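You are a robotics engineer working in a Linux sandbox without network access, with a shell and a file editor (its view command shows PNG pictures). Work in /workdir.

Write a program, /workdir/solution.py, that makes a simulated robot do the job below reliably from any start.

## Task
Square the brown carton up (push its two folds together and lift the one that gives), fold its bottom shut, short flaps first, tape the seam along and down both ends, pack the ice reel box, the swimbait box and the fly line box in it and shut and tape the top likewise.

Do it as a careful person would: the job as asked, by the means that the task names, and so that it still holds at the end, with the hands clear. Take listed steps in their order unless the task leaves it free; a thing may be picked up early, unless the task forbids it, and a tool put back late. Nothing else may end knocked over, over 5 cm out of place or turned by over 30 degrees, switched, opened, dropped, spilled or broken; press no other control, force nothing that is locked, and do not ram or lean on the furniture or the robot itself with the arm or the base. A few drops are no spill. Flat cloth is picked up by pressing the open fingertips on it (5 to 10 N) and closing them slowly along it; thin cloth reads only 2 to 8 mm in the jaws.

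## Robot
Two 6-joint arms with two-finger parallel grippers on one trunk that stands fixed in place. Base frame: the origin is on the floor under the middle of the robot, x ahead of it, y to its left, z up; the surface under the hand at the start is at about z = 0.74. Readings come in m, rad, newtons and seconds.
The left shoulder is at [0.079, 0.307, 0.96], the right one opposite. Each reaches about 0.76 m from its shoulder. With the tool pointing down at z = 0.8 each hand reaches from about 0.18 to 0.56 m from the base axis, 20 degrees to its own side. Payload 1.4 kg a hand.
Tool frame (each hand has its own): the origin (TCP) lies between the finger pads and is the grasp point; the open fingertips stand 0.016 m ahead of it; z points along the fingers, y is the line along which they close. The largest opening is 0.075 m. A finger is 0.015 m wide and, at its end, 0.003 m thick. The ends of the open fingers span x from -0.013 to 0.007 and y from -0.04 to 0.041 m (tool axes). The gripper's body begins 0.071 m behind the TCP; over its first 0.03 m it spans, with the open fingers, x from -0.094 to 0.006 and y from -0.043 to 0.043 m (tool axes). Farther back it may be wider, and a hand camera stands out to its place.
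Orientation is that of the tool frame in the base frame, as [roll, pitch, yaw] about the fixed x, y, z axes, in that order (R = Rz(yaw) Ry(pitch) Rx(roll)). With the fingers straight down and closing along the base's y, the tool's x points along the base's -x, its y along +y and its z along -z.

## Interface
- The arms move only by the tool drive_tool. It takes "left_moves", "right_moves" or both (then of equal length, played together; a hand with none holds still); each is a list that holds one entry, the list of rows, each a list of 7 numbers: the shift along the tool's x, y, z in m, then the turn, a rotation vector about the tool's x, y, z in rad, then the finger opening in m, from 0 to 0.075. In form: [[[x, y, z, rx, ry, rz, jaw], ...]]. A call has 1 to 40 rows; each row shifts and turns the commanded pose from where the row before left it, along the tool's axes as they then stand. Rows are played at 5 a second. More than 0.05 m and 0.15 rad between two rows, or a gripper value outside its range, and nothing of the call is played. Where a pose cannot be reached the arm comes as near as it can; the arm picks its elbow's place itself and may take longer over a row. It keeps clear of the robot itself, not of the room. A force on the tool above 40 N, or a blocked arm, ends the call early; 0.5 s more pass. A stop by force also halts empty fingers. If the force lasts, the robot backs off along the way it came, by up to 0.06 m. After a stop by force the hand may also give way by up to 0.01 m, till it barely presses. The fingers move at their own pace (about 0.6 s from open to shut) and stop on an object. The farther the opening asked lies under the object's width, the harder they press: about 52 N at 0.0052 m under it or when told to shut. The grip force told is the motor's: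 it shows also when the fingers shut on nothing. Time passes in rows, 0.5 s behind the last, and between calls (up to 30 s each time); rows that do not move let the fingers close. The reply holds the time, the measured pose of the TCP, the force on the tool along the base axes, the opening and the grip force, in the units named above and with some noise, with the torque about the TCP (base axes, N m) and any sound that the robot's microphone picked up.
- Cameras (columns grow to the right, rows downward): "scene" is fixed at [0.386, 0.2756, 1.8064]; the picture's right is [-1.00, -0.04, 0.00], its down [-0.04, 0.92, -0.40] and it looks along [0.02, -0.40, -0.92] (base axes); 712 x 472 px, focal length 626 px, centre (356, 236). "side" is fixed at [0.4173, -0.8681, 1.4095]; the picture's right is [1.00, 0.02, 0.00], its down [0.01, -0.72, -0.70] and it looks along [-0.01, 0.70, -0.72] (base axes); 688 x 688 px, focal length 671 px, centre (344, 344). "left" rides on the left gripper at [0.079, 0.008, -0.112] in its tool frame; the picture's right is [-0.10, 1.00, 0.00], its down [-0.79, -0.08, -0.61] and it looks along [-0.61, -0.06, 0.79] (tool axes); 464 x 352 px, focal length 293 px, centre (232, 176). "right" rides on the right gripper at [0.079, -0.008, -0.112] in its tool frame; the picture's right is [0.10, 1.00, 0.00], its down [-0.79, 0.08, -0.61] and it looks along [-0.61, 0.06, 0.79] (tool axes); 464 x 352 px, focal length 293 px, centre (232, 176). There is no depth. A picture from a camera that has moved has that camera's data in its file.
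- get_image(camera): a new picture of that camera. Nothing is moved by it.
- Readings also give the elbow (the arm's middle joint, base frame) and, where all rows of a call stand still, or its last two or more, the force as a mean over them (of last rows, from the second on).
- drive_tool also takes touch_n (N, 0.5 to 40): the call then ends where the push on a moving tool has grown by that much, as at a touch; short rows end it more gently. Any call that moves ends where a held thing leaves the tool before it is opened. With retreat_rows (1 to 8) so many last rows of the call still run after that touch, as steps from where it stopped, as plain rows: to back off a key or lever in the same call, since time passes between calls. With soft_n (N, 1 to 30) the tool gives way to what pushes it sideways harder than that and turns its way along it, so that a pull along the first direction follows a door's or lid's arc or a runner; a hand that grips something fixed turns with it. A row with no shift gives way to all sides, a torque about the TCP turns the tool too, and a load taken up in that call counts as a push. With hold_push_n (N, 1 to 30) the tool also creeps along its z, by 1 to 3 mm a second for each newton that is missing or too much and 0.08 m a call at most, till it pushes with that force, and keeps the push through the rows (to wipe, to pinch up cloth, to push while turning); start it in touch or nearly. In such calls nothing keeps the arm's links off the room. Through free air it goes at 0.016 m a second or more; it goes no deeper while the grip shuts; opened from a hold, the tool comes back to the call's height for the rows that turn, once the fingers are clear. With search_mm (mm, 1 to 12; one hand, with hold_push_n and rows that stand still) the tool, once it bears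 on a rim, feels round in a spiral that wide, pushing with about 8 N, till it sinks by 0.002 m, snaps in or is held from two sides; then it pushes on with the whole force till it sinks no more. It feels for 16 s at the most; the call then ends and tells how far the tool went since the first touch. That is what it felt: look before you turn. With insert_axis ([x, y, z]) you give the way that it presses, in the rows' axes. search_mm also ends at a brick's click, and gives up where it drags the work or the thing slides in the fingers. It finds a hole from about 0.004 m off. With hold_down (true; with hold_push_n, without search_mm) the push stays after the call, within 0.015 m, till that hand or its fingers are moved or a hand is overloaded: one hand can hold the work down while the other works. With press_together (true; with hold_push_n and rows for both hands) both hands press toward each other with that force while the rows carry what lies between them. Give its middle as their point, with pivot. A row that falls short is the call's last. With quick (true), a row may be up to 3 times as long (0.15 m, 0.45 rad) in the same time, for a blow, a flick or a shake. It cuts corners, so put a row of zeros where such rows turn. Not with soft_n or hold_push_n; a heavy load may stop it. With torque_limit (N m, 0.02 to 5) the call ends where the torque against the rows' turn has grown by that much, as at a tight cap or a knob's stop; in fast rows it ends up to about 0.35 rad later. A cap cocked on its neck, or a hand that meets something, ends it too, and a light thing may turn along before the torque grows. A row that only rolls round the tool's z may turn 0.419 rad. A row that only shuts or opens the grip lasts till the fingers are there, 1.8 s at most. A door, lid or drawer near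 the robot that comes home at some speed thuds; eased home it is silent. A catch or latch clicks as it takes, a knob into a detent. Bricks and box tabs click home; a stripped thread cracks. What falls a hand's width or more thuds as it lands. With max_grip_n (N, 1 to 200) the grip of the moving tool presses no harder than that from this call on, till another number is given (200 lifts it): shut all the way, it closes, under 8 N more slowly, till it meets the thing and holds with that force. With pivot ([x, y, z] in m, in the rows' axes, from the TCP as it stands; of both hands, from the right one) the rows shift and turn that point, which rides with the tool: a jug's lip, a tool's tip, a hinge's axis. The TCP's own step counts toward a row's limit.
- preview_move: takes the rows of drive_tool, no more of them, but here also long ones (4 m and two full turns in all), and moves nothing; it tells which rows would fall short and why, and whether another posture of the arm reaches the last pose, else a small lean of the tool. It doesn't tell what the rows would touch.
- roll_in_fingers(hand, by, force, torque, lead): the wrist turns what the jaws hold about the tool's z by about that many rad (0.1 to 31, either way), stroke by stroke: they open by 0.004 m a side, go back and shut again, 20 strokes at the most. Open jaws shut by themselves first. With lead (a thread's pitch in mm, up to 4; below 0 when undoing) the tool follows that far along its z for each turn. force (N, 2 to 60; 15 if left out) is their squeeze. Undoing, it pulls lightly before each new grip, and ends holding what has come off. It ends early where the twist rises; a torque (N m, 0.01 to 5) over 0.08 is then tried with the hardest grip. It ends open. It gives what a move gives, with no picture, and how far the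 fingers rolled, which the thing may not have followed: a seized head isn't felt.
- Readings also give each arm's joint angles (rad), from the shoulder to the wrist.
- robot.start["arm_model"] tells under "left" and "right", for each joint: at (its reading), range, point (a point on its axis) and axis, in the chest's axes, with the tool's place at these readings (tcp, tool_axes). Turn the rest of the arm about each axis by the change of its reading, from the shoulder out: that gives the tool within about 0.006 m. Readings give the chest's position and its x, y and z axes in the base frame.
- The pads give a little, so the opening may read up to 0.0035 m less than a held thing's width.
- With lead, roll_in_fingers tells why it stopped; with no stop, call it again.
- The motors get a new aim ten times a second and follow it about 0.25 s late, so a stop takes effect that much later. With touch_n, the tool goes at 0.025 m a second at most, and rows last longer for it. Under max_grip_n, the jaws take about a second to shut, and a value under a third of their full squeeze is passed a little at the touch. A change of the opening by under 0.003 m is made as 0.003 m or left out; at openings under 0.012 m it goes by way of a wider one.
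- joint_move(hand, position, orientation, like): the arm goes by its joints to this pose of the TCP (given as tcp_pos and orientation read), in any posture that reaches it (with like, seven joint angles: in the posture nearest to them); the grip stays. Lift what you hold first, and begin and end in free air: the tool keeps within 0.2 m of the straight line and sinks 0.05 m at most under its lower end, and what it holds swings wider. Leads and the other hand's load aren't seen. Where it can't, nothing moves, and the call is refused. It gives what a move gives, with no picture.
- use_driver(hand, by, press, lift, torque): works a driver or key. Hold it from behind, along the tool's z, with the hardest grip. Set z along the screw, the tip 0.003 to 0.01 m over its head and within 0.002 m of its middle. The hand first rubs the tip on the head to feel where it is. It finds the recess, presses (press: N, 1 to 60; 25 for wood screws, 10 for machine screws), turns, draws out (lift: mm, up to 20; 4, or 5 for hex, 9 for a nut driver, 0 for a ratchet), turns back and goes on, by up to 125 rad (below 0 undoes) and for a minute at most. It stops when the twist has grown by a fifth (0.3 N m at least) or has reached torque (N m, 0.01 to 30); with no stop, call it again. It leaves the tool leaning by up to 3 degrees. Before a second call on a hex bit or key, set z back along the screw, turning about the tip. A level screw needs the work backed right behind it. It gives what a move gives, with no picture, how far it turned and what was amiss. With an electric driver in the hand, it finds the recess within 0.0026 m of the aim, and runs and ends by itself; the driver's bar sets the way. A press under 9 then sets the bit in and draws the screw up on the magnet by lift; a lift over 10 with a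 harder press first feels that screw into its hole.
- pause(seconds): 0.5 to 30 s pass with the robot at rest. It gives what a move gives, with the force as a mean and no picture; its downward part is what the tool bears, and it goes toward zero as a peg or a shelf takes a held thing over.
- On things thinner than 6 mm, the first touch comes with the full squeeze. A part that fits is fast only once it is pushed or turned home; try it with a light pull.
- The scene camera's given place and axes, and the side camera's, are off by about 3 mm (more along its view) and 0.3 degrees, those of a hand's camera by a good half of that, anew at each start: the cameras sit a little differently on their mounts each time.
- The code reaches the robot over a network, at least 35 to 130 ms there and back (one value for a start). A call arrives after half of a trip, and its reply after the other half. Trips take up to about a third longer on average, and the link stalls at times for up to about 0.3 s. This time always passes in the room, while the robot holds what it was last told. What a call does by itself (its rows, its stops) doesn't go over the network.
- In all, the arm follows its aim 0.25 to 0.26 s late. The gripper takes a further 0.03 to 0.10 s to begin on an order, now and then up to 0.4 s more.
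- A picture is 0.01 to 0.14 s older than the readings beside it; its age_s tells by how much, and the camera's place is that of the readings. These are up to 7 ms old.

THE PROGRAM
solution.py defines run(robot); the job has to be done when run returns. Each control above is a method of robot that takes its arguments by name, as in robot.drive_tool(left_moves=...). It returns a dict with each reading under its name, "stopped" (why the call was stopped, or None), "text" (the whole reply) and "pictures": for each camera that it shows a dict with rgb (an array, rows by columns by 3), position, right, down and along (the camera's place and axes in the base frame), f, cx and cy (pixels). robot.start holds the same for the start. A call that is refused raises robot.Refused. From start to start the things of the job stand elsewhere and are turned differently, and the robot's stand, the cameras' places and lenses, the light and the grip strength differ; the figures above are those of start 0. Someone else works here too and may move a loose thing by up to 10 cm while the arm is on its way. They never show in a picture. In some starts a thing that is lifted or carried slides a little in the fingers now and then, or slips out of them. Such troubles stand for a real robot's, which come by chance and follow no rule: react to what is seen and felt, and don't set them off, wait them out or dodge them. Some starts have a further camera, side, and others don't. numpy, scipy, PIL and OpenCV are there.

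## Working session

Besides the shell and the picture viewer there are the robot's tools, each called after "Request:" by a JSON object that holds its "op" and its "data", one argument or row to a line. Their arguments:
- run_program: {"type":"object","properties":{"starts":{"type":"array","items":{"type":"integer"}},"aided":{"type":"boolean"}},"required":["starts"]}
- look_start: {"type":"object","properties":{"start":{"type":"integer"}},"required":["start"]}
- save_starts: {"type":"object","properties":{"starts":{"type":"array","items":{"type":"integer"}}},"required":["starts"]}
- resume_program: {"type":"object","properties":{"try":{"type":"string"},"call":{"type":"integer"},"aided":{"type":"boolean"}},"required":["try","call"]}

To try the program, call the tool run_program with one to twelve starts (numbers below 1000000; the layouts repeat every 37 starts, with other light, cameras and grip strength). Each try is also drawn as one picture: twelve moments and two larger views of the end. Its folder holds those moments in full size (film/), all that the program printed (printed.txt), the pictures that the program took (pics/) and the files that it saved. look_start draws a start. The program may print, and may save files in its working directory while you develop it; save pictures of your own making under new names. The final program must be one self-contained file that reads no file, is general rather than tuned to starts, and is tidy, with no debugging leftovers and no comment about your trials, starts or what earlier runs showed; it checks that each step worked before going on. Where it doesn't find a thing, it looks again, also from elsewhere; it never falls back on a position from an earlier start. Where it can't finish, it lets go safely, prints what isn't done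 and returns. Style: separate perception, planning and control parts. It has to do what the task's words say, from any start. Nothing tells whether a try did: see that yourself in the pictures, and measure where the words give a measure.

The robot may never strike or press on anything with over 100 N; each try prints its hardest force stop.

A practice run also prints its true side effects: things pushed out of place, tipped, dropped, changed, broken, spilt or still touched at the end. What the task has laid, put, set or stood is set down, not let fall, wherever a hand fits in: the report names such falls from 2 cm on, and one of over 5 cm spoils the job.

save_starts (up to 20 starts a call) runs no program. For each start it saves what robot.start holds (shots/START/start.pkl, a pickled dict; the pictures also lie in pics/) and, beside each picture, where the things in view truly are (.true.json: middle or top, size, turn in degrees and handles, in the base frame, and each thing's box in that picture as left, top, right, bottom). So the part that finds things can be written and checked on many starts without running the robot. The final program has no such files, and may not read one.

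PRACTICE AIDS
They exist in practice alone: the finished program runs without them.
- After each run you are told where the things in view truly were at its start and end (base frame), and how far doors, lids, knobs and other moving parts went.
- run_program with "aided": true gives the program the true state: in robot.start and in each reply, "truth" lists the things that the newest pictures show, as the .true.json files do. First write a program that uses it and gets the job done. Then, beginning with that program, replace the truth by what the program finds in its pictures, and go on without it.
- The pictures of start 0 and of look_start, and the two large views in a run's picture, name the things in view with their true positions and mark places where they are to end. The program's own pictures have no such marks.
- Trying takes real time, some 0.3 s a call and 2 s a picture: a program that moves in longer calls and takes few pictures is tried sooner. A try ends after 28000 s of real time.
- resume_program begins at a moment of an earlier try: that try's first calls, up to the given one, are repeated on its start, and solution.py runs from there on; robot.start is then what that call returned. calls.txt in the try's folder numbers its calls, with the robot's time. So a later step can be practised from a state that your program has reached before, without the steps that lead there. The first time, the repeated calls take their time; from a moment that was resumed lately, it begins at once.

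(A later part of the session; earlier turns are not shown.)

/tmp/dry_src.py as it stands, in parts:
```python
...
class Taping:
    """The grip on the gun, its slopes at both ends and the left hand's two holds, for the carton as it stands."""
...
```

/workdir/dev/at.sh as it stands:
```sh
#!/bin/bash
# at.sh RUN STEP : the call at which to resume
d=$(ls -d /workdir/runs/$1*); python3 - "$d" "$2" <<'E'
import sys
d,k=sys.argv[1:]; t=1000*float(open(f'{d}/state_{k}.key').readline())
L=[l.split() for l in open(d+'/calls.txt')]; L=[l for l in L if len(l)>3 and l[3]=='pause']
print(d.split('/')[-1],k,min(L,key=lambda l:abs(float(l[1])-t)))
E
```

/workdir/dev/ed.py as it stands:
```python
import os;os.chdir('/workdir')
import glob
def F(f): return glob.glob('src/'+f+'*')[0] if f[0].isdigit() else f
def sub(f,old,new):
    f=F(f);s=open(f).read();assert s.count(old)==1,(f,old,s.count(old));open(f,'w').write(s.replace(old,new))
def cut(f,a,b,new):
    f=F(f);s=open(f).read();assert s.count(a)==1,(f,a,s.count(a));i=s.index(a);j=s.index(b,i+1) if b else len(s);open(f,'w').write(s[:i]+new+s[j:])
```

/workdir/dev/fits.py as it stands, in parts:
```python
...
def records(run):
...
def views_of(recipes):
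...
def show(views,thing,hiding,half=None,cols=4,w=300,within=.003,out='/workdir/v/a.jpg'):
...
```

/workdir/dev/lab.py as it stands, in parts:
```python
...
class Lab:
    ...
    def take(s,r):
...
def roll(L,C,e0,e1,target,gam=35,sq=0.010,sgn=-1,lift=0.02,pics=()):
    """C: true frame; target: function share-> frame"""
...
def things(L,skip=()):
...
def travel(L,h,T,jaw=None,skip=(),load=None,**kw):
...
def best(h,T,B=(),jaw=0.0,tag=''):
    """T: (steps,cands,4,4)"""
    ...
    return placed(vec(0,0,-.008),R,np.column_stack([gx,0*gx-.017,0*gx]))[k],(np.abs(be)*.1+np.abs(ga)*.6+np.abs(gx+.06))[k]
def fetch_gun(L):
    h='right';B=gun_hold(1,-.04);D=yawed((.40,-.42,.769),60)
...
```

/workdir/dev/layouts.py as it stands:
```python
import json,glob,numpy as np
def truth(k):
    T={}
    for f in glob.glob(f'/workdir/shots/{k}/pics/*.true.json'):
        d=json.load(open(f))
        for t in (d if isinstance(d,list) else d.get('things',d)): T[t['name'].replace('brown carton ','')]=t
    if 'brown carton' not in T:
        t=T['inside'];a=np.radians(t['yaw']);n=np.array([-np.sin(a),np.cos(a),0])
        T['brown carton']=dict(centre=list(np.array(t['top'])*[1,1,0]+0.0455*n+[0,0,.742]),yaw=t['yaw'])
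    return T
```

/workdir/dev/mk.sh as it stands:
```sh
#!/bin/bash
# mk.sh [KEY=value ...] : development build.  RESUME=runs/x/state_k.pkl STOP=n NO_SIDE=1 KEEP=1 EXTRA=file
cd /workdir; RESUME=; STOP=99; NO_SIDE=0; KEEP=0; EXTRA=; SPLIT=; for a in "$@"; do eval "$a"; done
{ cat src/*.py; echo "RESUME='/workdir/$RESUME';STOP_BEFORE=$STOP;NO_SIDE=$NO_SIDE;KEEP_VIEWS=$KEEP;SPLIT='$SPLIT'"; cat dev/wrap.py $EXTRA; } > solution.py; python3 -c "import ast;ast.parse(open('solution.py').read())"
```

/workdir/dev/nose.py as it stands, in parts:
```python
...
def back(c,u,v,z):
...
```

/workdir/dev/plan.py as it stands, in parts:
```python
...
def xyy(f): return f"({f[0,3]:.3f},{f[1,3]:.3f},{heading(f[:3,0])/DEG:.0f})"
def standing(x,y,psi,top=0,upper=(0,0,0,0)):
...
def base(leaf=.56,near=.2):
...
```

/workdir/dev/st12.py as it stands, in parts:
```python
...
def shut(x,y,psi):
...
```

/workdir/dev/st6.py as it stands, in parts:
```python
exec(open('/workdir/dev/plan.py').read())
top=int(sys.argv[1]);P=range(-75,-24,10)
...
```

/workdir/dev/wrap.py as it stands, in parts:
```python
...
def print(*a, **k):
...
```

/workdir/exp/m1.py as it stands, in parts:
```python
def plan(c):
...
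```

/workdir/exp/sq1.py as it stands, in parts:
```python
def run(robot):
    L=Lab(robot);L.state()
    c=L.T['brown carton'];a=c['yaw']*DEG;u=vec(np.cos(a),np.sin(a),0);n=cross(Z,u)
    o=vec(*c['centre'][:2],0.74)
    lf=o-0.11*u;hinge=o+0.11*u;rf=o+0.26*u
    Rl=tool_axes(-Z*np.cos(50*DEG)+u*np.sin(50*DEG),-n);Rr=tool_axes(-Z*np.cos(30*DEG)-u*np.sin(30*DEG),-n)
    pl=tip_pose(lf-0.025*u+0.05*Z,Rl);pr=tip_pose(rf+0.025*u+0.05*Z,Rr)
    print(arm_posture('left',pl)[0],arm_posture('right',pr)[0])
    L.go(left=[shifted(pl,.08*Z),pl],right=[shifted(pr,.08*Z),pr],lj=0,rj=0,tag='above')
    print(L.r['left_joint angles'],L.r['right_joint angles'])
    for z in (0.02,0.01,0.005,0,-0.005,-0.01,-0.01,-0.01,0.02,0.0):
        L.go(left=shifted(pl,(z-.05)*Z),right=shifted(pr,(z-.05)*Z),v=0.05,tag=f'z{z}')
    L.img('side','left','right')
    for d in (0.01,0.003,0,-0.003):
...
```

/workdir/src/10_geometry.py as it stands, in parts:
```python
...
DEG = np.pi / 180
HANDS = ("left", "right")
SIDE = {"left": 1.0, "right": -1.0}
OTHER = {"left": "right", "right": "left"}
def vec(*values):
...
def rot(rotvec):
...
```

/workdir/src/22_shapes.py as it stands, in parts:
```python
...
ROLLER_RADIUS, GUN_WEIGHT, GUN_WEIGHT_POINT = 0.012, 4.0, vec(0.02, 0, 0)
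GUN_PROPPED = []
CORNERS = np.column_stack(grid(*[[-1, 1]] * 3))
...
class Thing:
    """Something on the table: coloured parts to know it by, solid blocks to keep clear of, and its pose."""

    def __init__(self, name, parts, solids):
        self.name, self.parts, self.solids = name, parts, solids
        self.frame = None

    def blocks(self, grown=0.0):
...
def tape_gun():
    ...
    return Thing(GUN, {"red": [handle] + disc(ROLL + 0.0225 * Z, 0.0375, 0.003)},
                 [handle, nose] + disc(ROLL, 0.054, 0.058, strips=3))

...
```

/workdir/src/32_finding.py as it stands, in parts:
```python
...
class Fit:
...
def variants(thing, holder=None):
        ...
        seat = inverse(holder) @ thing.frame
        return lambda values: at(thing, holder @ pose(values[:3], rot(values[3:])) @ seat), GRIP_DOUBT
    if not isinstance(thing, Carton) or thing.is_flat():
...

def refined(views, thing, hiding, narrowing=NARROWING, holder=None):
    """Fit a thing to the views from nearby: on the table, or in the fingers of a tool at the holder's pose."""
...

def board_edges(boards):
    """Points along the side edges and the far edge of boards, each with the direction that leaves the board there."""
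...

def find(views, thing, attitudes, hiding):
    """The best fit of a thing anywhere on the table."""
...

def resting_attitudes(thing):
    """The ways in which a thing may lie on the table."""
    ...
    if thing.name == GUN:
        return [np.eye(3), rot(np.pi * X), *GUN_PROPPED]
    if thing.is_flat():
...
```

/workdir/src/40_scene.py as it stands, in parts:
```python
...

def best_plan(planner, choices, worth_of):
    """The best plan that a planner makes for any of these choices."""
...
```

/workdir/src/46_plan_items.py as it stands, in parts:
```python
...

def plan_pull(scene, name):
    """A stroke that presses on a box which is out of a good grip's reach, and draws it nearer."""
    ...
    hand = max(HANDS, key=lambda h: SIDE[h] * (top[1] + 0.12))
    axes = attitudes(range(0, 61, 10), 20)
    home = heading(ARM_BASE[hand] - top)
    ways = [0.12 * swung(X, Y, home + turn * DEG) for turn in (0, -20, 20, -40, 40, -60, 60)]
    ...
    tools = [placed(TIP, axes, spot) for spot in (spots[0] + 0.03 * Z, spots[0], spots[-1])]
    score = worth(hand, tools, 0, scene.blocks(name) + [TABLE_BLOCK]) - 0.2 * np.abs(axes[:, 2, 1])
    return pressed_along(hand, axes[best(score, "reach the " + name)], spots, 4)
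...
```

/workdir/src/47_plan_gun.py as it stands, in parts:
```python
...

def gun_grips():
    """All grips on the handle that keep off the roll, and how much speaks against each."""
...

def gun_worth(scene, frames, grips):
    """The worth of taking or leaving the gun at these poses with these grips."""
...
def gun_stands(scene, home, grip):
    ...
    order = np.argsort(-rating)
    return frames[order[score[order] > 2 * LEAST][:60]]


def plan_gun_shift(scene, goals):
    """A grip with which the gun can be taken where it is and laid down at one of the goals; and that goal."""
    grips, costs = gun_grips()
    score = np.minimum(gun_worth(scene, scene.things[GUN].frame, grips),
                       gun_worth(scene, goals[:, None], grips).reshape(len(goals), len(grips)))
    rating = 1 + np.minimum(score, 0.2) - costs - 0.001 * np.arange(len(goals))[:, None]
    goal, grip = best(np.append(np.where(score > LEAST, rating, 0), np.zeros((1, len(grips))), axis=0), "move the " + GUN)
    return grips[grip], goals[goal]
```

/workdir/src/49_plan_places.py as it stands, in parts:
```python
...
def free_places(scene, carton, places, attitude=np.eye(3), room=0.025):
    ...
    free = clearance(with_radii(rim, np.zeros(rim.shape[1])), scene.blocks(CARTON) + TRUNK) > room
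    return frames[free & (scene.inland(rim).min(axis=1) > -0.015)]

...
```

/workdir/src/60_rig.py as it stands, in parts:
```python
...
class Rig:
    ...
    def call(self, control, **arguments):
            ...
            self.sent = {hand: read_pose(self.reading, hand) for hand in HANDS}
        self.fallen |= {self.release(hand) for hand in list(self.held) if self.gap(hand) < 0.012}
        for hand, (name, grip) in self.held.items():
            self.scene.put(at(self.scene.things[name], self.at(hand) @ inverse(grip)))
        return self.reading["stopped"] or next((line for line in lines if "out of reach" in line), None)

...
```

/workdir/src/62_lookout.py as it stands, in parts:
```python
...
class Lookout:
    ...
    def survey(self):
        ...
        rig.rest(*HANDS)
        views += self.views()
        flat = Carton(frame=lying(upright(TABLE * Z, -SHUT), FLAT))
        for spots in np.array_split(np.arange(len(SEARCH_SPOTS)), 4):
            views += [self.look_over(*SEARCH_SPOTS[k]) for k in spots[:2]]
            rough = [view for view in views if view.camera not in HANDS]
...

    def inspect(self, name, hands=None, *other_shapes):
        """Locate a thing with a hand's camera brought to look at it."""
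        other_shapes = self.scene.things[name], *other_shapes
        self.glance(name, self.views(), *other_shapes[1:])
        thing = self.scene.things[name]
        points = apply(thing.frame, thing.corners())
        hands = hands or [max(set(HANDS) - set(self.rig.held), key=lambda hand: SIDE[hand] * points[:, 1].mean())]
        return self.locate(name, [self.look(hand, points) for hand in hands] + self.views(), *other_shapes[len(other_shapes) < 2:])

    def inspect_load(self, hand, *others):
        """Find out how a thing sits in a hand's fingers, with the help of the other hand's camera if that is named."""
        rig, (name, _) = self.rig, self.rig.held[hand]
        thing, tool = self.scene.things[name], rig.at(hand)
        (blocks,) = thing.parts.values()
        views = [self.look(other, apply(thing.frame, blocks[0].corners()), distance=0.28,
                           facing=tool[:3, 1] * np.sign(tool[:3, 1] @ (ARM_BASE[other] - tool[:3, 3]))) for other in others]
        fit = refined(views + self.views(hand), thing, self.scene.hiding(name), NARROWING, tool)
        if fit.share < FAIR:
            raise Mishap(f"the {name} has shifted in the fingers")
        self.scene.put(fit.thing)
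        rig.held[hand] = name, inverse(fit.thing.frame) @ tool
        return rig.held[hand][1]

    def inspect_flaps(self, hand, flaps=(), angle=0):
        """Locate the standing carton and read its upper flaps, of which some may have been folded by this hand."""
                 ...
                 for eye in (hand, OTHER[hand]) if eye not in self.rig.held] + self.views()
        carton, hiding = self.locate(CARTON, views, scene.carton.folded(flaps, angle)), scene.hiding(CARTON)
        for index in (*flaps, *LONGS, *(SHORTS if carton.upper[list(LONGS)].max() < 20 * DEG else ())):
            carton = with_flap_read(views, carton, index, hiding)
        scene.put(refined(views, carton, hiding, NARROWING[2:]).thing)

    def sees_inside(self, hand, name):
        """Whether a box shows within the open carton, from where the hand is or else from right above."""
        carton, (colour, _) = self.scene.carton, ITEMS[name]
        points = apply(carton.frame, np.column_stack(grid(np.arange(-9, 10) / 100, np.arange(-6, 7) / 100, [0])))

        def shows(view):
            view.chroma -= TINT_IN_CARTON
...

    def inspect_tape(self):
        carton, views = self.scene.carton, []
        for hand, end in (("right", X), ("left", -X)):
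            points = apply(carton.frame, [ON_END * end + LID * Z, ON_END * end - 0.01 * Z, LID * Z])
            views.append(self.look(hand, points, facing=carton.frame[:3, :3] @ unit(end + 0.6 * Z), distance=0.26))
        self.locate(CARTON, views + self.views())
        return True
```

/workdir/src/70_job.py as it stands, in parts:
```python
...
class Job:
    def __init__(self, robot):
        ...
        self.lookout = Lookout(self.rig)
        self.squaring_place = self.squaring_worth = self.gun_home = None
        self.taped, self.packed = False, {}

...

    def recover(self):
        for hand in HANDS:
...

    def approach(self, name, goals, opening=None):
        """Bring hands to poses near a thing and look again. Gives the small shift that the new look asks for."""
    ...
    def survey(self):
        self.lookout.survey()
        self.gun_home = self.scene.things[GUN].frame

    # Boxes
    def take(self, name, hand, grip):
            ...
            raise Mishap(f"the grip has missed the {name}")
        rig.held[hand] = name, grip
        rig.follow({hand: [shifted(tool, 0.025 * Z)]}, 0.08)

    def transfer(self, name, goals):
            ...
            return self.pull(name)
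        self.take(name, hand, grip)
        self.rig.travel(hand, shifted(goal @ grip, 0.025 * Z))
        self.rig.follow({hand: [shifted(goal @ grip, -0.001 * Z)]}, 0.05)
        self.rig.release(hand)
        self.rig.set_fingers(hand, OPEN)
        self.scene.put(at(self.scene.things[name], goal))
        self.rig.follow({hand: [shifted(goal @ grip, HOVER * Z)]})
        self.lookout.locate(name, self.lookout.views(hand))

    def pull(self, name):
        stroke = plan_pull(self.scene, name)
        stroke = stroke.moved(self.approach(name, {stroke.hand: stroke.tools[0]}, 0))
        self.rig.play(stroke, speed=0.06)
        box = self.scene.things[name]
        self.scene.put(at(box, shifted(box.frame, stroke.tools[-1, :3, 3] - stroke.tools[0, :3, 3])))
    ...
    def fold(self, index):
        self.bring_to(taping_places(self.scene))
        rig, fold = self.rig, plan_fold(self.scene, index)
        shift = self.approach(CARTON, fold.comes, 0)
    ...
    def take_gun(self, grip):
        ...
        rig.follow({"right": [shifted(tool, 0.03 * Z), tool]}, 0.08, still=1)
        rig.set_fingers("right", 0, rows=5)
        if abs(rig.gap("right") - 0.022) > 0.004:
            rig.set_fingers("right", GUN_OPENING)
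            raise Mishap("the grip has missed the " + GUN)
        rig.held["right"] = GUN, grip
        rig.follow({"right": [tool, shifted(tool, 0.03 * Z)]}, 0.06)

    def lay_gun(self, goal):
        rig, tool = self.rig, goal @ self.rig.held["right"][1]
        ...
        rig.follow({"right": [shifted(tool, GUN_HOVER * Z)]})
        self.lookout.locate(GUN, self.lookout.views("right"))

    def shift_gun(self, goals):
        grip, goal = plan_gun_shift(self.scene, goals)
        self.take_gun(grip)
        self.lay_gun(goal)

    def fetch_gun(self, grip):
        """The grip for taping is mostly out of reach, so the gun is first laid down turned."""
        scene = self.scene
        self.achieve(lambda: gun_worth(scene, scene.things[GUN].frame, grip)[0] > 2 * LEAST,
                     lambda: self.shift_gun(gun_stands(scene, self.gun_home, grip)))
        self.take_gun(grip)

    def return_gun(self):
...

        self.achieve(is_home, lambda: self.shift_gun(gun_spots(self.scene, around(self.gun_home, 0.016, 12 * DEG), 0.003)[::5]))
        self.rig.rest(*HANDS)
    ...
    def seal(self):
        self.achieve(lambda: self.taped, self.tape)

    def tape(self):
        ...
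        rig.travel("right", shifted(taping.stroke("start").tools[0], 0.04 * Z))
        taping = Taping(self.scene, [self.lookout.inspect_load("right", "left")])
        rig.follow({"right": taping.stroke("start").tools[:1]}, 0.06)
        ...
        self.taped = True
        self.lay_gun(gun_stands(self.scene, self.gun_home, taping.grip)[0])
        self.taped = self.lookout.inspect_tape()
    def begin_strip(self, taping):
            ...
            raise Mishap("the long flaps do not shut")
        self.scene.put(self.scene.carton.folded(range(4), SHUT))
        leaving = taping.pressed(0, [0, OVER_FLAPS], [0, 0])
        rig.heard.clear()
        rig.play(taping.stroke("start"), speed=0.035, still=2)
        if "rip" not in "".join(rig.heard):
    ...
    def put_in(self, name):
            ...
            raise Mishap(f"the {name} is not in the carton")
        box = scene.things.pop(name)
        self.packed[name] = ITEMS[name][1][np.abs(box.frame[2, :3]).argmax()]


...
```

View /workdir/v/a.jpg

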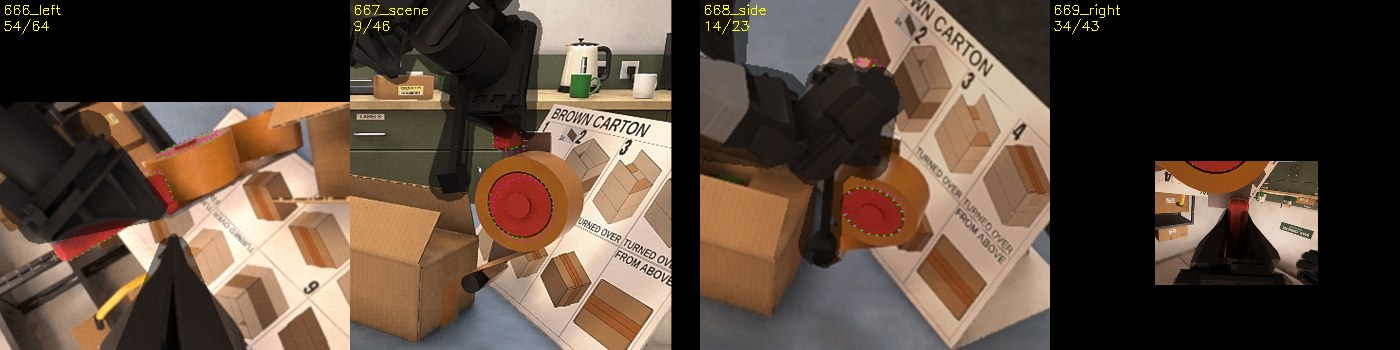

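```bash
cd /workdir; cat > dev/st24.py <<'EOF'
import sys; sys.argv=['x']; exec(open('/workdir/dev/fits.py').read().split("if __name__")[0])
r=[r for r in records('runs/073_start7') if r[0]==616 and 'tape' in r[4].name][-1]
V=views_of(r[3]); t=r[2][GUN]; thing=r[4]; hid,nar,tool=r[5]
def err(f): return (1000*(f[:3,3]-t['centre'])@f[:3,:3]).round(1),(1000*(apply(f,HANDLE)-t['handles'][0])@f[:3,:3]).round(1)
print('prior',err(thing.frame))
for sub in ([0],[1],[2],[3],[1,2],[1,2,3],[1,3],[0,3],[0,1,2,3]):
    f=refined([V[k] for k in sub],thing,hid,nar,tool); print([V[k].camera for k in sub],f.hits,f.shown,err(f.thing.frame),(inverse(f.thing.frame)@tool)[:3,2:].T.round(3))
# where does each camera see the true gun?
true=shifted(thing.frame,t['centre']-thing.frame[:3,3])
for v in V: print(v.camera,v.frame[:3,3],agreement([Outline(v,moved(true,thing.parts['red']),hid).search('red',.006)],moved(true,thing.parts['red'])))
show(V,at(thing,true),hid,w=350,half=.12,within=.012)
EOF
python3 dev/st24.py; grep -h "LOAD tape" runs/0[56]*/log.txt | cut -c1-140
```

```text
prior (array([ 0.1,  2. , -4. ]), array([ 2.5,  3. , -5.9]))
['left'] 55 64 (array([ 3.4,  1.9, -9. ]), array([ 5.8,  3. , -9.9])) [[ 0.353 -0.    -0.936]
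 [-0.048 -0.017 -0.003]]
['scene'] 39 44 (array([0.1, 1.8, 0.6]), array([ 2.4,  2.9, -3.9])) [[ 0.316 -0.    -0.949]
 [-0.045 -0.017 -0.011]]
['side'] 19 21 (array([ 1.9,  1.8, -2.1]), array([ 4.3,  3. , -1.4])) [[ 0.368 -0.    -0.93 ]
 [-0.046 -0.017 -0.011]]
['right'] 41 45 (array([ 6.2,  2.2, -1.2]), array([ 8.7,  3.2, -0.3])) [[ 0.371 -0.    -0.929]
 [-0.051 -0.017 -0.012]]
['scene', 'side'] 58 65 (array([-0.9,  1.7,  0.7]), array([1.5, 2.9, 1. ])) [[ 0.365 -0.    -0.931]
 [-0.044 -0.017 -0.014]]
['scene', 'side', 'right'] 72 108 (array([ 6.3,  2.1, -3.7]), array([ 8.6,  3. , -0.4])) [[ 0.394 -0.    -0.919]
 [-0.05  -0.017 -0.011]]
['scene', 'right'] 57 90 (array([ 6.2,  2.2, -1.7]), array([ 8.6,  3.1, -0.3])) [[ 0.375 -0.    -0.927]
 [-0.051 -0.017 -0.012]]
['left', 'right'] 86 107 (array([ 7.8,  2.3, -8.9]), array([10.2,  3.2, -9.8])) [[ 0.353 -0.    -0.936]
 [-0.053 -0.017 -0.004]]
['left', 'scene', 'side', 'right'] 111 176 (array([ 7.5,  1.9, -8.7]), array([ 9.9,  2.9, -9.7])) [[ 0.351 -0.    -0.936]
 [-0.052 -0.017 -0.004]]
left [ 0.296 -0.152  1.107] (np.int64(0), 72)
scene [ 0.346 -0.971  1.092] (np.int64(39), 44)
side [ 0.034 -1.283  2.029] (np.int64(18), 21)
right [ 0.476 -0.399  0.97 ] (np.int64(2), 52)
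[319 581s] LOAD tape gun [-0.046 -0.017 -0.007] [ 0.193  0.    -0.981] err[ 5.4  2.5 -4.5] handle[ 8.9  2.8 -5.1] 
[318 580s] LOAD tape gun [-0.047 -0.018 -0.006] [ 0.167  0.001 -0.986] err[ 6.8  2.6 -3.7] handle[ 9.2  3.4 -6. ] 
```

View /workdir/v/a.jpg

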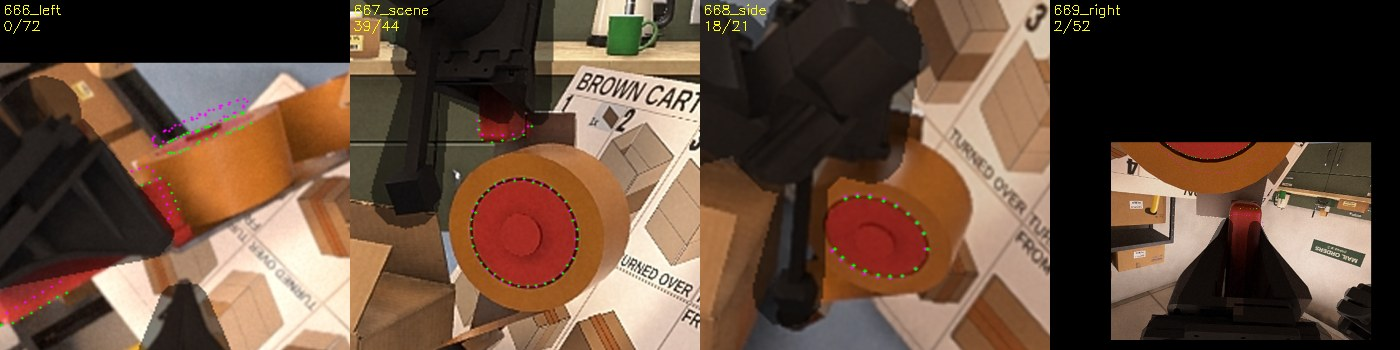

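```bash
cd /workdir; for f in $(grep -l "MOVED tape gun" runs/*/log.txt); do echo $f; grep -B4 -m1 "MOVED tape gun" $f | sed -E 's/ +/ /g' | cut -c1-210 | grep -vE "fit|LOC"; grep "MOVED tape" $f | tail -1 | cut -c1-150; done 2>/dev/null | head -60
```

```text
runs/045_start5/log.txt
[124 202s] square:2184 | r[ 0.397 -0.006 0.868] e[-12. -12. 17.] 3.4d F[-0. -5. 26.] g75 w135 b -0 0 0 0 t 0 0 0 0 @0.391,-0.042,0.742 y-108 t0
[125 211s] pause (8,) w135 b -0 0 0 0 t 0 0 0 0 @0.391,-0.041,0.742 y-108 t0
[126 216s] square:2186 | r[ 0.358 -0.15 0.946] e[-0. -0. -0.] 0.3d F[1. 0. 0.] g75 w78 b -0 0 0 0 t 0 0 0 0 @0.391,-0.043,0.742 y-108 t0
[127 219s] inspect:2015>travel | l[0.448 0.217 0.918] e[-2. -1. 0.] 0.2d F[-1. -0. 0.] g0 
[129 224s] MOVED tape gun [0.414, -0.396, 0.769] 10.0 -> [0.409, -0.407, 0.769] 10.0 0
[129 224s]    MOVED tape gun [0.414, -0.396, 0.769] 10.0 -> [0.409, -0.407, 0.769] 10.0 0
runs/053_start7/log.txt
[305 558s] approach:2228>travel | r[ 0.326 -0.618 0.822] e[-0. 1. 1.] 0.9d F[-1. -0. 1.] g54 
[309 560s] MOVED tape gun [0.364, -0.596, 0.769] 10.0 -> [0.365, -0.595, 0.773] 11.0 6
[343 658s]    MOVED tape gun [0.468, -0.57, 0.772] 35.0 -> [0.468, -0.568, 0.771] 41.0 3
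runs/054_start7/log.txt
[345 654s] tape:2534>travel | l[0.274 0.447 0.955] e[ 8. 6. -5.] 0.9d F[ 1. 0. -0.] g30 
[346 655s] tape:2534>travel | l[0.266 0.44 0.961] e[-0. -1. 1.] 0.4d F[1. 0. 1.] g30 
[347 664s] lay_gun:2473>travel | r[ 0.44 -0.612 0.795] e[-8. -4. -5.] 2.7d F[-1. 1. -3.] g22 held[-5. -0. -3.] 
[348 665s] lay_gun:2474 | r[ 0.44 -0.611 0.765] e[-9. -3. -4.] 2.8d F[ 0. 1. -4.] g22 H52:table+2 held[-5. -0. -3.] w87? b 90 90? 90? 90 t -0 0? 1? 1 @0.459,-0.134,0.866 y149 t90
[349 666s] MOVED tape gun [0.463, -0.573, 0.774] 35.0 -> [0.461, -0.574, 0.769] 35.0 0
[349 666s]    MOVED tape gun [0.463, -0.573, 0.774] 35.0 -> [0.461, -0.574, 0.769] 35.0 0
runs/055_start7/log.txt
[351 655s] end_strip:2571>travel | l[0.27 0.442 0.962] e[3. 1. 2.] 0.6d F[ 1. -0. 0.] g30 
[352 656s] end_strip:2571>travel | l[0.265 0.441 0.959] e[-1. -0. -1.] 0.5d F[0. 0. 0.] g30 
[353 665s] lay_gun:2496>travel | r[ 0.444 -0.612 0.799] e[-5. -3. -1.] 2.4d F[ 1. 0. -3.] g22 held[-7. 1. -3.] 
[354 666s] lay_gun:2497 | r[ 0.443 -0.612 0.767] e[-5. -3. -4.] 2.4d F[-2. 2. -3.] g22 held[-6. 1. -3.] w87? b 90 90? 90? 90 t -0 0? 2? 0 @0.454,-0.112,0.866 y145 t90
[355 667s] MOVED tape gun [0.466, -0.575, 0.775] 35.0 -> [0.465, -0.576, 0.771] 35.0 1
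[355 667s]    MOVED tape gun [0.466, -0.575, 0.775] 35.0 -> [0.465, -0.576, 0.771] 35.0 1
runs/056_start7/log.txt
PRINT state 055_start7/state_8.pkl 0.014
[368 680s] MOVED tape gun [0.464, -0.577, 0.769] 35.0 -> [0.476, -0.577, 0.769] 37.0 0
[368 680s]    MOVED tape gun [0.464, -0.577, 0.769] 35.0 -> [0.476, -0.577, 0.769] 37.0 0
```

```bash
cd /workdir; cat > /tmp/e.py <<'EOF'
exec(open('dev/ed.py').read())
# --- views whose own place is in doubt
cut('32','def refined(','def board_edges(','''def refined(views, thing, hiding, narrowing=NARROWING, holder=None, adrift=None):
    """Fit a thing to the views from nearby: on the table, or in the fingers of a tool at the holder's pose.

    One of the views may be adrift: its camera's place is then fitted too, so that it tells only how the thing is turned.
    """
    shape, spread = variants(thing, holder)
    spread, anchor = np.append(spread, [0.02] * 3 * bool(adrift)), adrift and adrift.frame
    values = np.zeros(len(spread))
    (colour, _), = thing.parts.items()

    def seen(trial):
        if adrift:
            adrift.frame = shifted(anchor, trial[-3:])
        variant = shape(trial)
        return moved(variant.frame, variant.parts[colour])

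    def misses(trial):
        blocks = seen(trial)
        return np.concatenate([line.misses(blocks) for line in lines])

    for within in narrowing:
        blocks, screens = seen(values), moved(shape(values).frame, thing.screens)
        lines = [Outline(view, blocks, hiding + screens).search(colour, within) for view in views]
        weights = np.concatenate([line.weights * (0.15 if line.view.camera in HANDS else 0.1) for line in lines])
        values = adjust(misses, weights, values, spread, within / 3)
    return Fit(shape(values), *agreement(lines, seen(values)))


''')
sub('32','rot(values[3:])) @ seat','rot(values[3:6])) @ seat')
sub('22','''    """Something on the table: coloured parts to know it by, solid blocks to keep clear of, and its pose."""

    def __init__(self, name, parts, solids):
        self.name, self.parts, self.solids = name, parts, solids
        self.frame = None
''','''    """Something on the table: coloured parts to know it by, screens that may hide these, solid blocks, and a pose."""

    screens = ()

    def __init__(self, name, parts, solids, screens=()):
        self.name, self.parts, self.solids, self.screens = name, parts, solids, screens
        self.frame = None
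''')
sub('22','''                 [handle, nose] + disc(ROLL, 0.054, 0.058, strips=3))''','''                 [handle, nose] + disc(ROLL, 0.054, 0.058, strips=3), disc(ROLL - 0.004 * Z, 0.052, 0.044, strips=3))''')
sub('22','GUN_PROPPED = []','''GUN_ON_EDGE = [rot(-SHUT * X) @ rot(-21 * DEG * Z), rot(SHUT * X) @ rot(7 * DEG * Z)]''')
sub('32','*GUN_PROPPED]','*GUN_ON_EDGE]')
cut('32','def find(views','def resting_attitudes','''def roll_evidence(views, gun):
    """How much of the place of the gun's roll has the colours of tape and hub."""
    points = apply(gun.frame, ROLL + 0.045 * swung(X, Y, np.arange(12) * np.pi / 6))
    return np.mean([sample(np.maximum(view.like("tape"), view.like("red")), view.project(points)) * view.clear_to(points, ())
                    for view in views])


def find(views, thing, attitudes, hiding):
    """The best fit of a thing anywhere on the table."""
    fits = [refined(views, guess, hiding, NARROWING[thing.name in ITEMS:]) for guess in guesses(views, thing, attitudes)]
    for fit in fits if thing.name == GUN else ():
        fit.merit *= roll_evidence(views, fit.thing)
    return best_fit(fits or [Fit(thing, 0, 0)])


''')
cut('62','    def inspect(self','    def inspect_flaps','''    def inspect(self, name, hands=None, *other_shapes):
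        """Locate a thing with a hand's camera brought to look at it."""
        shapes = (self.scene.things[name], *other_shapes) if other_shapes else ()
        self.glance(name, self.views(), *other_shapes)
        thing = self.scene.things[name]
        points = apply(thing.frame, thing.corners())
        hands = hands or [max(set(HANDS) - set(self.rig.held), key=lambda hand: SIDE[hand] * points[:, 1].mean())]
        return self.locate(name, [self.look(hand, points) for hand in hands] + self.views(), *shapes)

    def inspect_load(self, hand, from_aside=False):
        """Find out how a thing sits in a hand's fingers; from aside, the other hand's camera sees how it is tilted."""
        rig, (name, _), other = self.rig, self.rig.held[hand], OTHER[hand]
        thing, tool, aside = self.scene.things[name], rig.at(hand), []
        if from_aside:
            aside = [self.look(other, apply(thing.frame, thing.solids[0].corners()), distance=0.28,
                               facing=tool[:3, 1] * np.sign(tool[:3, 1] @ (ARM_BASE[other] - tool[:3, 3])))]
        fit = refined(aside + self.views(hand), thing, self.scene.hiding(name), NARROWING, tool, *aside)
        if fit.share < FAIR:
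            raise Mishap(f"the {name} has shifted in the fingers")
        self.scene.put(fit.thing)
        rig.held[hand] = name, inverse(fit.thing.frame) @ tool
        return rig.held[hand][1]

''')
sub('62','''        carton, hiding = self.locate(CARTON, views, scene.carton.folded(flaps, angle)), scene.hiding(CARTON)
        for index in (*flaps, *LONGS, *(SHORTS if carton.upper[list(LONGS)].max() < 20 * DEG else ())):
            carton = with_flap_read(views, carton, index, hiding)
        scene.put(refined(views, carton, hiding, NARROWING[2:]).thing)
''','''        carton = self.locate(CARTON, views, scene.carton.folded(flaps, angle))
        self.read_flaps(views, (*flaps, *LONGS, *(SHORTS if carton.upper[list(LONGS)].max() < 20 * DEG else ())))

    def read_flaps(self, views, flaps):
        """Read the angles of these upper flaps. Gives the least of them."""
        carton, hiding = self.scene.carton, self.scene.hiding(CARTON)
        for index in flaps:
            carton = with_flap_read(views, carton, index, hiding)
        self.scene.put(refined(views, carton, hiding, NARROWING[2:]).thing)
        return self.scene.carton.upper[list(flaps)].min()
''')
sub('62','''        self.locate(CARTON, views + self.views())
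        return True
''','''        views += self.views()
        self.locate(CARTON, views)
        return self.read_flaps(views, LONGS) > 80 * DEG
''')
sub('62','''    def inspect_tape(self):
''','''    def inspect_tape(self):
        """Whether the long flaps stay shut, and tape lies along the seam and down both ends."""
''')
sub('60','''        self.fallen |= {self.release(hand) for hand in list(self.held) if self.gap(hand) < 0.012}
        for hand, (name, grip) in self.held.items():
            self.scene.put(at(self.scene.things[name], self.at(hand) @ inverse(grip)))
''','''        for hand, (name, grip) in list(self.held.items()):
            thing, frame = self.scene.things[name], self.at(hand) @ inverse(grip)
            if self.gap(hand) < 0.012:
                self.fallen.add(self.release(hand))
            self.scene.put(at(thing, frame if hand in self.held else thing.resting(frame)))
''')
# --- gun planning
cut('47','def gun_grips():','def gun_worth','''def gun_grips(gun):
    """All grips on the handle from above that keep off the roll, and how much speaks against each."""
    camera, along, rake = grid(vec(-1, 1), vec(-0.115, -0.09, -0.075, -0.045), np.arange(-40, 41, 10) * DEG)
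    grips = turned(gun_grip(camera, along, rake), -quarters_over(gun.frame) * SHUT * X, HANDLE)
    hand = np.vstack([both_fingers(GUN_OPENING), PALM_BALLS])
    keep = clearance(moved_balls(grips, hand), gun.solids) > 0.002
    return grips[keep], (np.abs(along + 0.045) + 0.05 * np.abs(rake))[keep]


def quarters_over(frame):
    """By how many quarter turns about its handle a gun has rolled from lying hub up."""
    return round(np.arctan2(frame[2, 1], frame[2, 2]) / SHUT)


''')
sub('47','''def plan_gun_shift(''','''def righting_poses(scene):
    """Poses in which a gun that has fallen on its edge or hub tips a quarter turn toward lying hub up, when let go."""
    gun = scene.things[GUN]
    over = quarters_over(gun.frame)
    attitudes = [rot(np.sign(over) * 20 * DEG * X)] if abs(over) == 1 else [
        rot(sense * 10 * DEG * X) @ axes for sense, axes in zip((-1, 1), GUN_ON_EDGE)]
    spots = spots_in((0.3, 0.58), (-0.6, -0.3), 0.04)
    frames = np.concatenate([scattered(gun.resting(pose(axes=axes)), spots, np.arange(0, 360, 30) * DEG) for axes in attitudes])
    frames = gun_spots(scene, frames, 0.04)
    return frames[np.argsort(-scene.inland(frames[:, :3, 3]))]


def plan_gun_shift(''')
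sub('47','grips, costs = gun_grips()','grips, costs = gun_grips(scene.things[GUN])')
sub('47','''    rating = 1 + np.minimum(score, 0.2) - costs - 0.001 * np.arange(len(goals))[:, None]
''','''    rating = 1 + np.minimum(score, 0.2) - costs - np.linspace(0, 0.07, len(goals))[:, None]
''')
sub('47','''    return frames[order[score[order] > 2 * LEAST][:60]]''','''    return some(frames[order[score[order] > 2 * LEAST][:60]], "to lay the " + GUN)''')
sub('40','''def best_plan(''','''def some(places, what):
    if not len(places):
        raise Mishap("there is no place " + what)
    return places


def best_plan(''')
sub('49','''    return frames[free & (scene.inland(rim).min(axis=1) > -0.015)]''','''    return frames[free & (scene.inland(rim).min(axis=1) > -0.015)]''')
sub('46','''def plan_pull(''','''def plan_set_down(scene, name, hand, grip):
    """Where a hand can set down the box that it holds."""
    box = scene.things[name]
    level = min((box.resting(upright(box.frame[:3, 3], 0) @ pose(axes=axes)) for axes in resting_attitudes(box)),
                key=lambda frame: -abs(frame[2, :3] @ box.frame[2, :3]))
    level = level @ pose(axes=rot(np.pi * (level[2, :3] @ box.frame[2, :3] < 0) * np.roll(level[2, :3], 1)))
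    goals = some(parking_spots(scene.having(at(box, level)), name, []), "to set down the " + name)
    score = worth(hand, [goals @ grip, shifted(goals @ grip, HOVER * Z)], OPEN, scene.blocks(name))
    return goals[best(score, "set down the " + name)]


def plan_pull(''')
sub('46','''    axes = attitudes(range(0, 61, 10), 20)
''','''    axes = attitudes(range(0, 61, 10), 20)
''')
sub('46','''[TABLE_BLOCK]) - 0.2 * np.abs(axes[:, 2, 1])''','''[TABLE_BLOCK]) - 0.5 * np.maximum(np.abs(axes[:, 2, 0]) - 0.45, 0)''')
# --- job
cut('70','    def recover(self):','    def approach(','''    def clear_hands(self):
        """Back out of the work, lay down what is held and draw the arms back."""
        rig = self.rig
        for _ in range(3):
            with contextlib.suppress(Mishap):
                for hand in HANDS:
                    rig.withdraw(hand)
                for hand, (name, grip) in list(rig.held.items()):
                    if name == GUN:
                        self.lay_gun(gun_stands(self.scene, self.gun_home, grip)[0])
                    else:
                        self.set_down(hand, plan_set_down(self.scene, name, hand, grip))
                return rig.rest(*HANDS)

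    def recover(self):
        self.clear_hands()
        views, fallen = self.lookout.views(), self.rig.fallen
        for name in [CARTON, GUN, *ITEMS]:
            if name in fallen and name in ITEMS and self.lookout.sees_inside("left", name):
                self.note_packed(name)
            elif name in fallen:
                self.lookout.find_anew(name, views)
            elif name in self.scene.things:
                self.lookout.locate(name, views)
            fallen.discard(name)

''')
cut('70','''        self.take(name, hand, grip)
        self.rig.travel(hand, shifted(goal''','    def pull(','''        self.take(name, hand, grip)
        self.set_down(hand, goal)

    def set_down(self, hand, goal):
        rig, (name, grip) = self.rig, self.rig.held[hand]
        rig.travel(hand, shifted(goal @ grip, 0.025 * Z))
        rig.follow({hand: [shifted(goal @ grip, -0.001 * Z)]}, 0.05)
        rig.release(hand)
        rig.set_fingers(hand, OPEN)
        self.scene.put(at(self.scene.things[name], goal))
        rig.follow({hand: [shifted(goal @ grip, HOVER * Z)]})
        self.lookout.locate(name, self.lookout.views(hand))

''')
sub('70','''        self.lookout.survey()
        self.gun_home = self.scene.things[GUN].frame
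''','''        self.lookout.survey()
        self.gun_home = self.scene.things[GUN].frame
''')
sub('70','''        rig.set_fingers("right", 0, rows=5)
        if abs(rig.gap("right") - 0.022) > 0.004:''','''        rig.set_fingers("right", 0, rows=5)
        if abs(rig.gap("right") - width_in(gun, grip)) > 0.004:''')
sub('70','''        rig.held["right"] = GUN, grip
''','''        rig.held["right"] = GUN, grip
        if not self.gun_taken:
            self.gun_home, self.gun_taken = tool @ inverse(grip), True
''')
sub('70','''        self.taped, self.packed = False, {}''','''        self.gun_taken, self.taped, self.packed = False, False, {}''')
cut('70','    def shift_gun(','    def fetch_gun','''    def shift_gun(self, goals):
        """Lay the gun down at one of these poses; one that has fallen over is righted first."""
        fallen_over = quarters_over(self.scene.things[GUN].frame) != 0
        grip, goal = plan_gun_shift(self.scene, righting_poses(self.scene) if fallen_over else goals)
        self.take_gun(grip)
        self.lay_gun(goal)
        if fallen_over:
            self.rig.rest("right")
            self.lookout.find_anew(GUN, [self.lookout.look_over("right", *goal[:2, 3])] + self.lookout.views())

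''')
sub('70','''        self.achieve(lambda: gun_worth(scene, scene.things[GUN].frame, grip)[0] > 2 * LEAST,
                     lambda: self.shift_gun(gun_stands(scene, self.gun_home, grip)))''','''        self.achieve(lambda: gun_worth(scene, scene.things[GUN].frame, grip)[0] > 2 * LEAST,
                     lambda: self.shift_gun(gun_stands(scene, self.gun_home, grip)), attempts=7)''')
sub('70','''0.003)[::5]))''','''0.003)[::5]),
                     attempts=7)''')
sub('70','''        self.lookout.locate(GUN, self.lookout.views("right"))
''','''        if goal[2, 2] > 0.99:
            self.lookout.locate(GUN, self.lookout.views("right"))
''')
sub('70','''        self.bring_to(taping_places(self.scene))
        rig, taping = self.rig, Taping(self.scene)''','''        self.shut_longs()
        self.bring_to(taping_places(self.scene))
        rig, taping = self.rig, Taping(self.scene)''')
sub('70','inspect_load("right", "left")','inspect_load("right", from_aside=True)')
sub('70','self.achieve(lambda: self.taped, self.tape)','self.achieve(lambda: self.taped, self.tape, attempts=5)')
sub('70','''        self.scene.put(self.scene.carton.folded(range(4), SHUT))
''','''        self.scene.put(self.scene.carton.folded(range(4), SHUT))
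        if self.lookout.read_flaps(self.lookout.views("left"), LONGS) < 60 * DEG:
            raise Mishap("a long flap has slipped past the fingers")
''')
sub('70','''        box = scene.things.pop(name)
        self.packed[name] = ITEMS[name][1][np.abs(box.frame[2, :3]).argmax()]
''','''        self.note_packed(name)

    def note_packed(self, name):
        box = self.scene.things.pop(name)
        self.packed[name] = 2 * box.solids[0].half[np.abs(box.frame[2, :3]).argmax()]
''')
sub('62','''        carton, (colour, _) = self.scene.carton, ITEMS[name]
''','''        carton, (colour, _) = self.scene.carton, ITEMS[name]
        if not carton.stands() or carton.lower.min() < 80 * DEG:
            return False
''')
cut('70','def run(robot):',None,'''def run(robot):
    job = Job(robot)
    steps = job.steps()
    for index, (_, step) in enumerate(steps):
        try:
            step()
        except (Stuck, Mishap) as trouble:
            print(f"Giving up: {trouble}. Not done:", ", ".join(name for name, _ in steps[index:]) + ".")
            with contextlib.suppress(Stuck):
                job.clear_hands()
            return
    print("The carton is packed and taped shut.")
''')
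EOF
python3 /tmp/e.py; dev/mk.sh; sed -i 's/refined(\[V\[k\] for k in sub\],thing,hid,nar,tool)/refined([V[k] for k in sub],at(tape_gun(),thing.frame),hid,nar,tool,V[0] if 0 in sub else None)/; s/V=views_of(r\[3\]);/V=views_of(r[3]);/' dev/st24.py; python3 dev/st24.py | grep -A1 -E "^\['left|^\['scene', 'side', 'r"; python3 - <<'EOF'
exec(open('/workdir/dev/plan.py').read())
g=tape_gun()
for ax in resting_attitudes(g):
    f=g.resting(upright(vec(.42,-.5,0),.3)@pose(axes=ax)); s=base(); s.put(standing(.425,-.19,-45)); s.put(at(g,f))
    print(quarters_over(f),f[2,3].round(3),apply(f,g.solids[0].corners())[:,2].min().round(3), apply(f,ROLLER)[2].round(3))
    if quarters_over(f):
        t=time.time();P=righting_poses(s);gr,go=plan_gun_shift(s,P);print(len(P),xyy(go),go[2,:3],(f@gr)[:3,2],(go@gr)[:3,2],gun_worth(s,go,gr),time.time()-t)
EOF
```

```text
['left'] 59 67 (array([ 0.8,  2. , -5.4]), array([ 3.2,  3. , -5.3])) [[ 0.362  0.    -0.932]
 [-0.045 -0.017 -0.008]]
--
['scene', 'side', 'right'] 72 108 (array([ 6.3,  2.1, -3.7]), array([ 8.6,  3. , -0.4])) [[ 0.394 -0.    -0.919]
 [-0.05  -0.017 -0.011]]
--
['left', 'right'] 101 111 (array([ 6.2,  2.2, -0.6]), array([ 8.7,  3.2, -0.4])) [[ 0.363 -0.    -0.932]
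 [-0.051 -0.017 -0.012]]
['left', 'scene', 'side', 'right'] 124 177 (array([ 6.4,  2.1, -2.2]), array([ 8.9,  3.1, -2.1])) [[ 0.363 -0.    -0.932]
 [-0.051 -0.017 -0.011]]
0 0.769 0.753 0.769
2 0.769 0.753 0.769
668 (0.540,-0.440,-26) [ 0.353 -0.919 -0.174] [ 0.327  0.101 -0.94 ] [ 0.75   0.66  -0.042] [0.192] 0.8932054042816162
-1 0.789 0.74 0.887
302 (0.500,-0.520,-60) [ 0.    -0.342  0.94 ] [ 0.342  0.106 -0.934] [ 0.814  0.47  -0.342] [0.277] 0.43550896644592285
1 0.791 0.745 0.758
299 (0.500,-0.520,0) [0.    0.342 0.94 ] [ 0.575  0.178 -0.799] [ 0.5   -0.814 -0.296] [0.265] 0.36483216285705566
```

```bash
cd /workdir; cat > /tmp/e.py <<'EOF'
exec(open('dev/ed.py').read())
cut('46','def plan_set_down(','def plan_pull(','')
cut('70','                for hand, (name, grip) in list(rig.held.items()):','                return rig.rest','''                for hand, (name, _) in list(rig.held.items()):
                    self.lay_gun(self.taken_from) if name == GUN else self.set_down(hand, self.taken_from)
''')
sub('70','''        rig.held[hand] = name, grip
''','''        rig.held[hand], self.taken_from = (name, grip), tool @ inverse(grip)
''')
sub('70','''        rig.held["right"] = GUN, grip
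        if not self.gun_taken:
            self.gun_home, self.gun_taken = tool @ inverse(grip), True
''','''        rig.held["right"], self.taken_from = (GUN, grip), tool @ inverse(grip)
        if not self.gun_taken:
            self.gun_home, self.gun_taken = self.taken_from, True
''')
sub('70','self.squaring_worth = self.gun_home = None','self.squaring_worth = self.gun_home = self.taken_from = None')
sub('70','self.lay_gun(gun_stands(self.scene, self.gun_home, taping.grip)[0])','self.lay_gun(self.taken_from)')
EOF
python3 /tmp/e.py; dev/mk.sh
```

```text
(no output)
```

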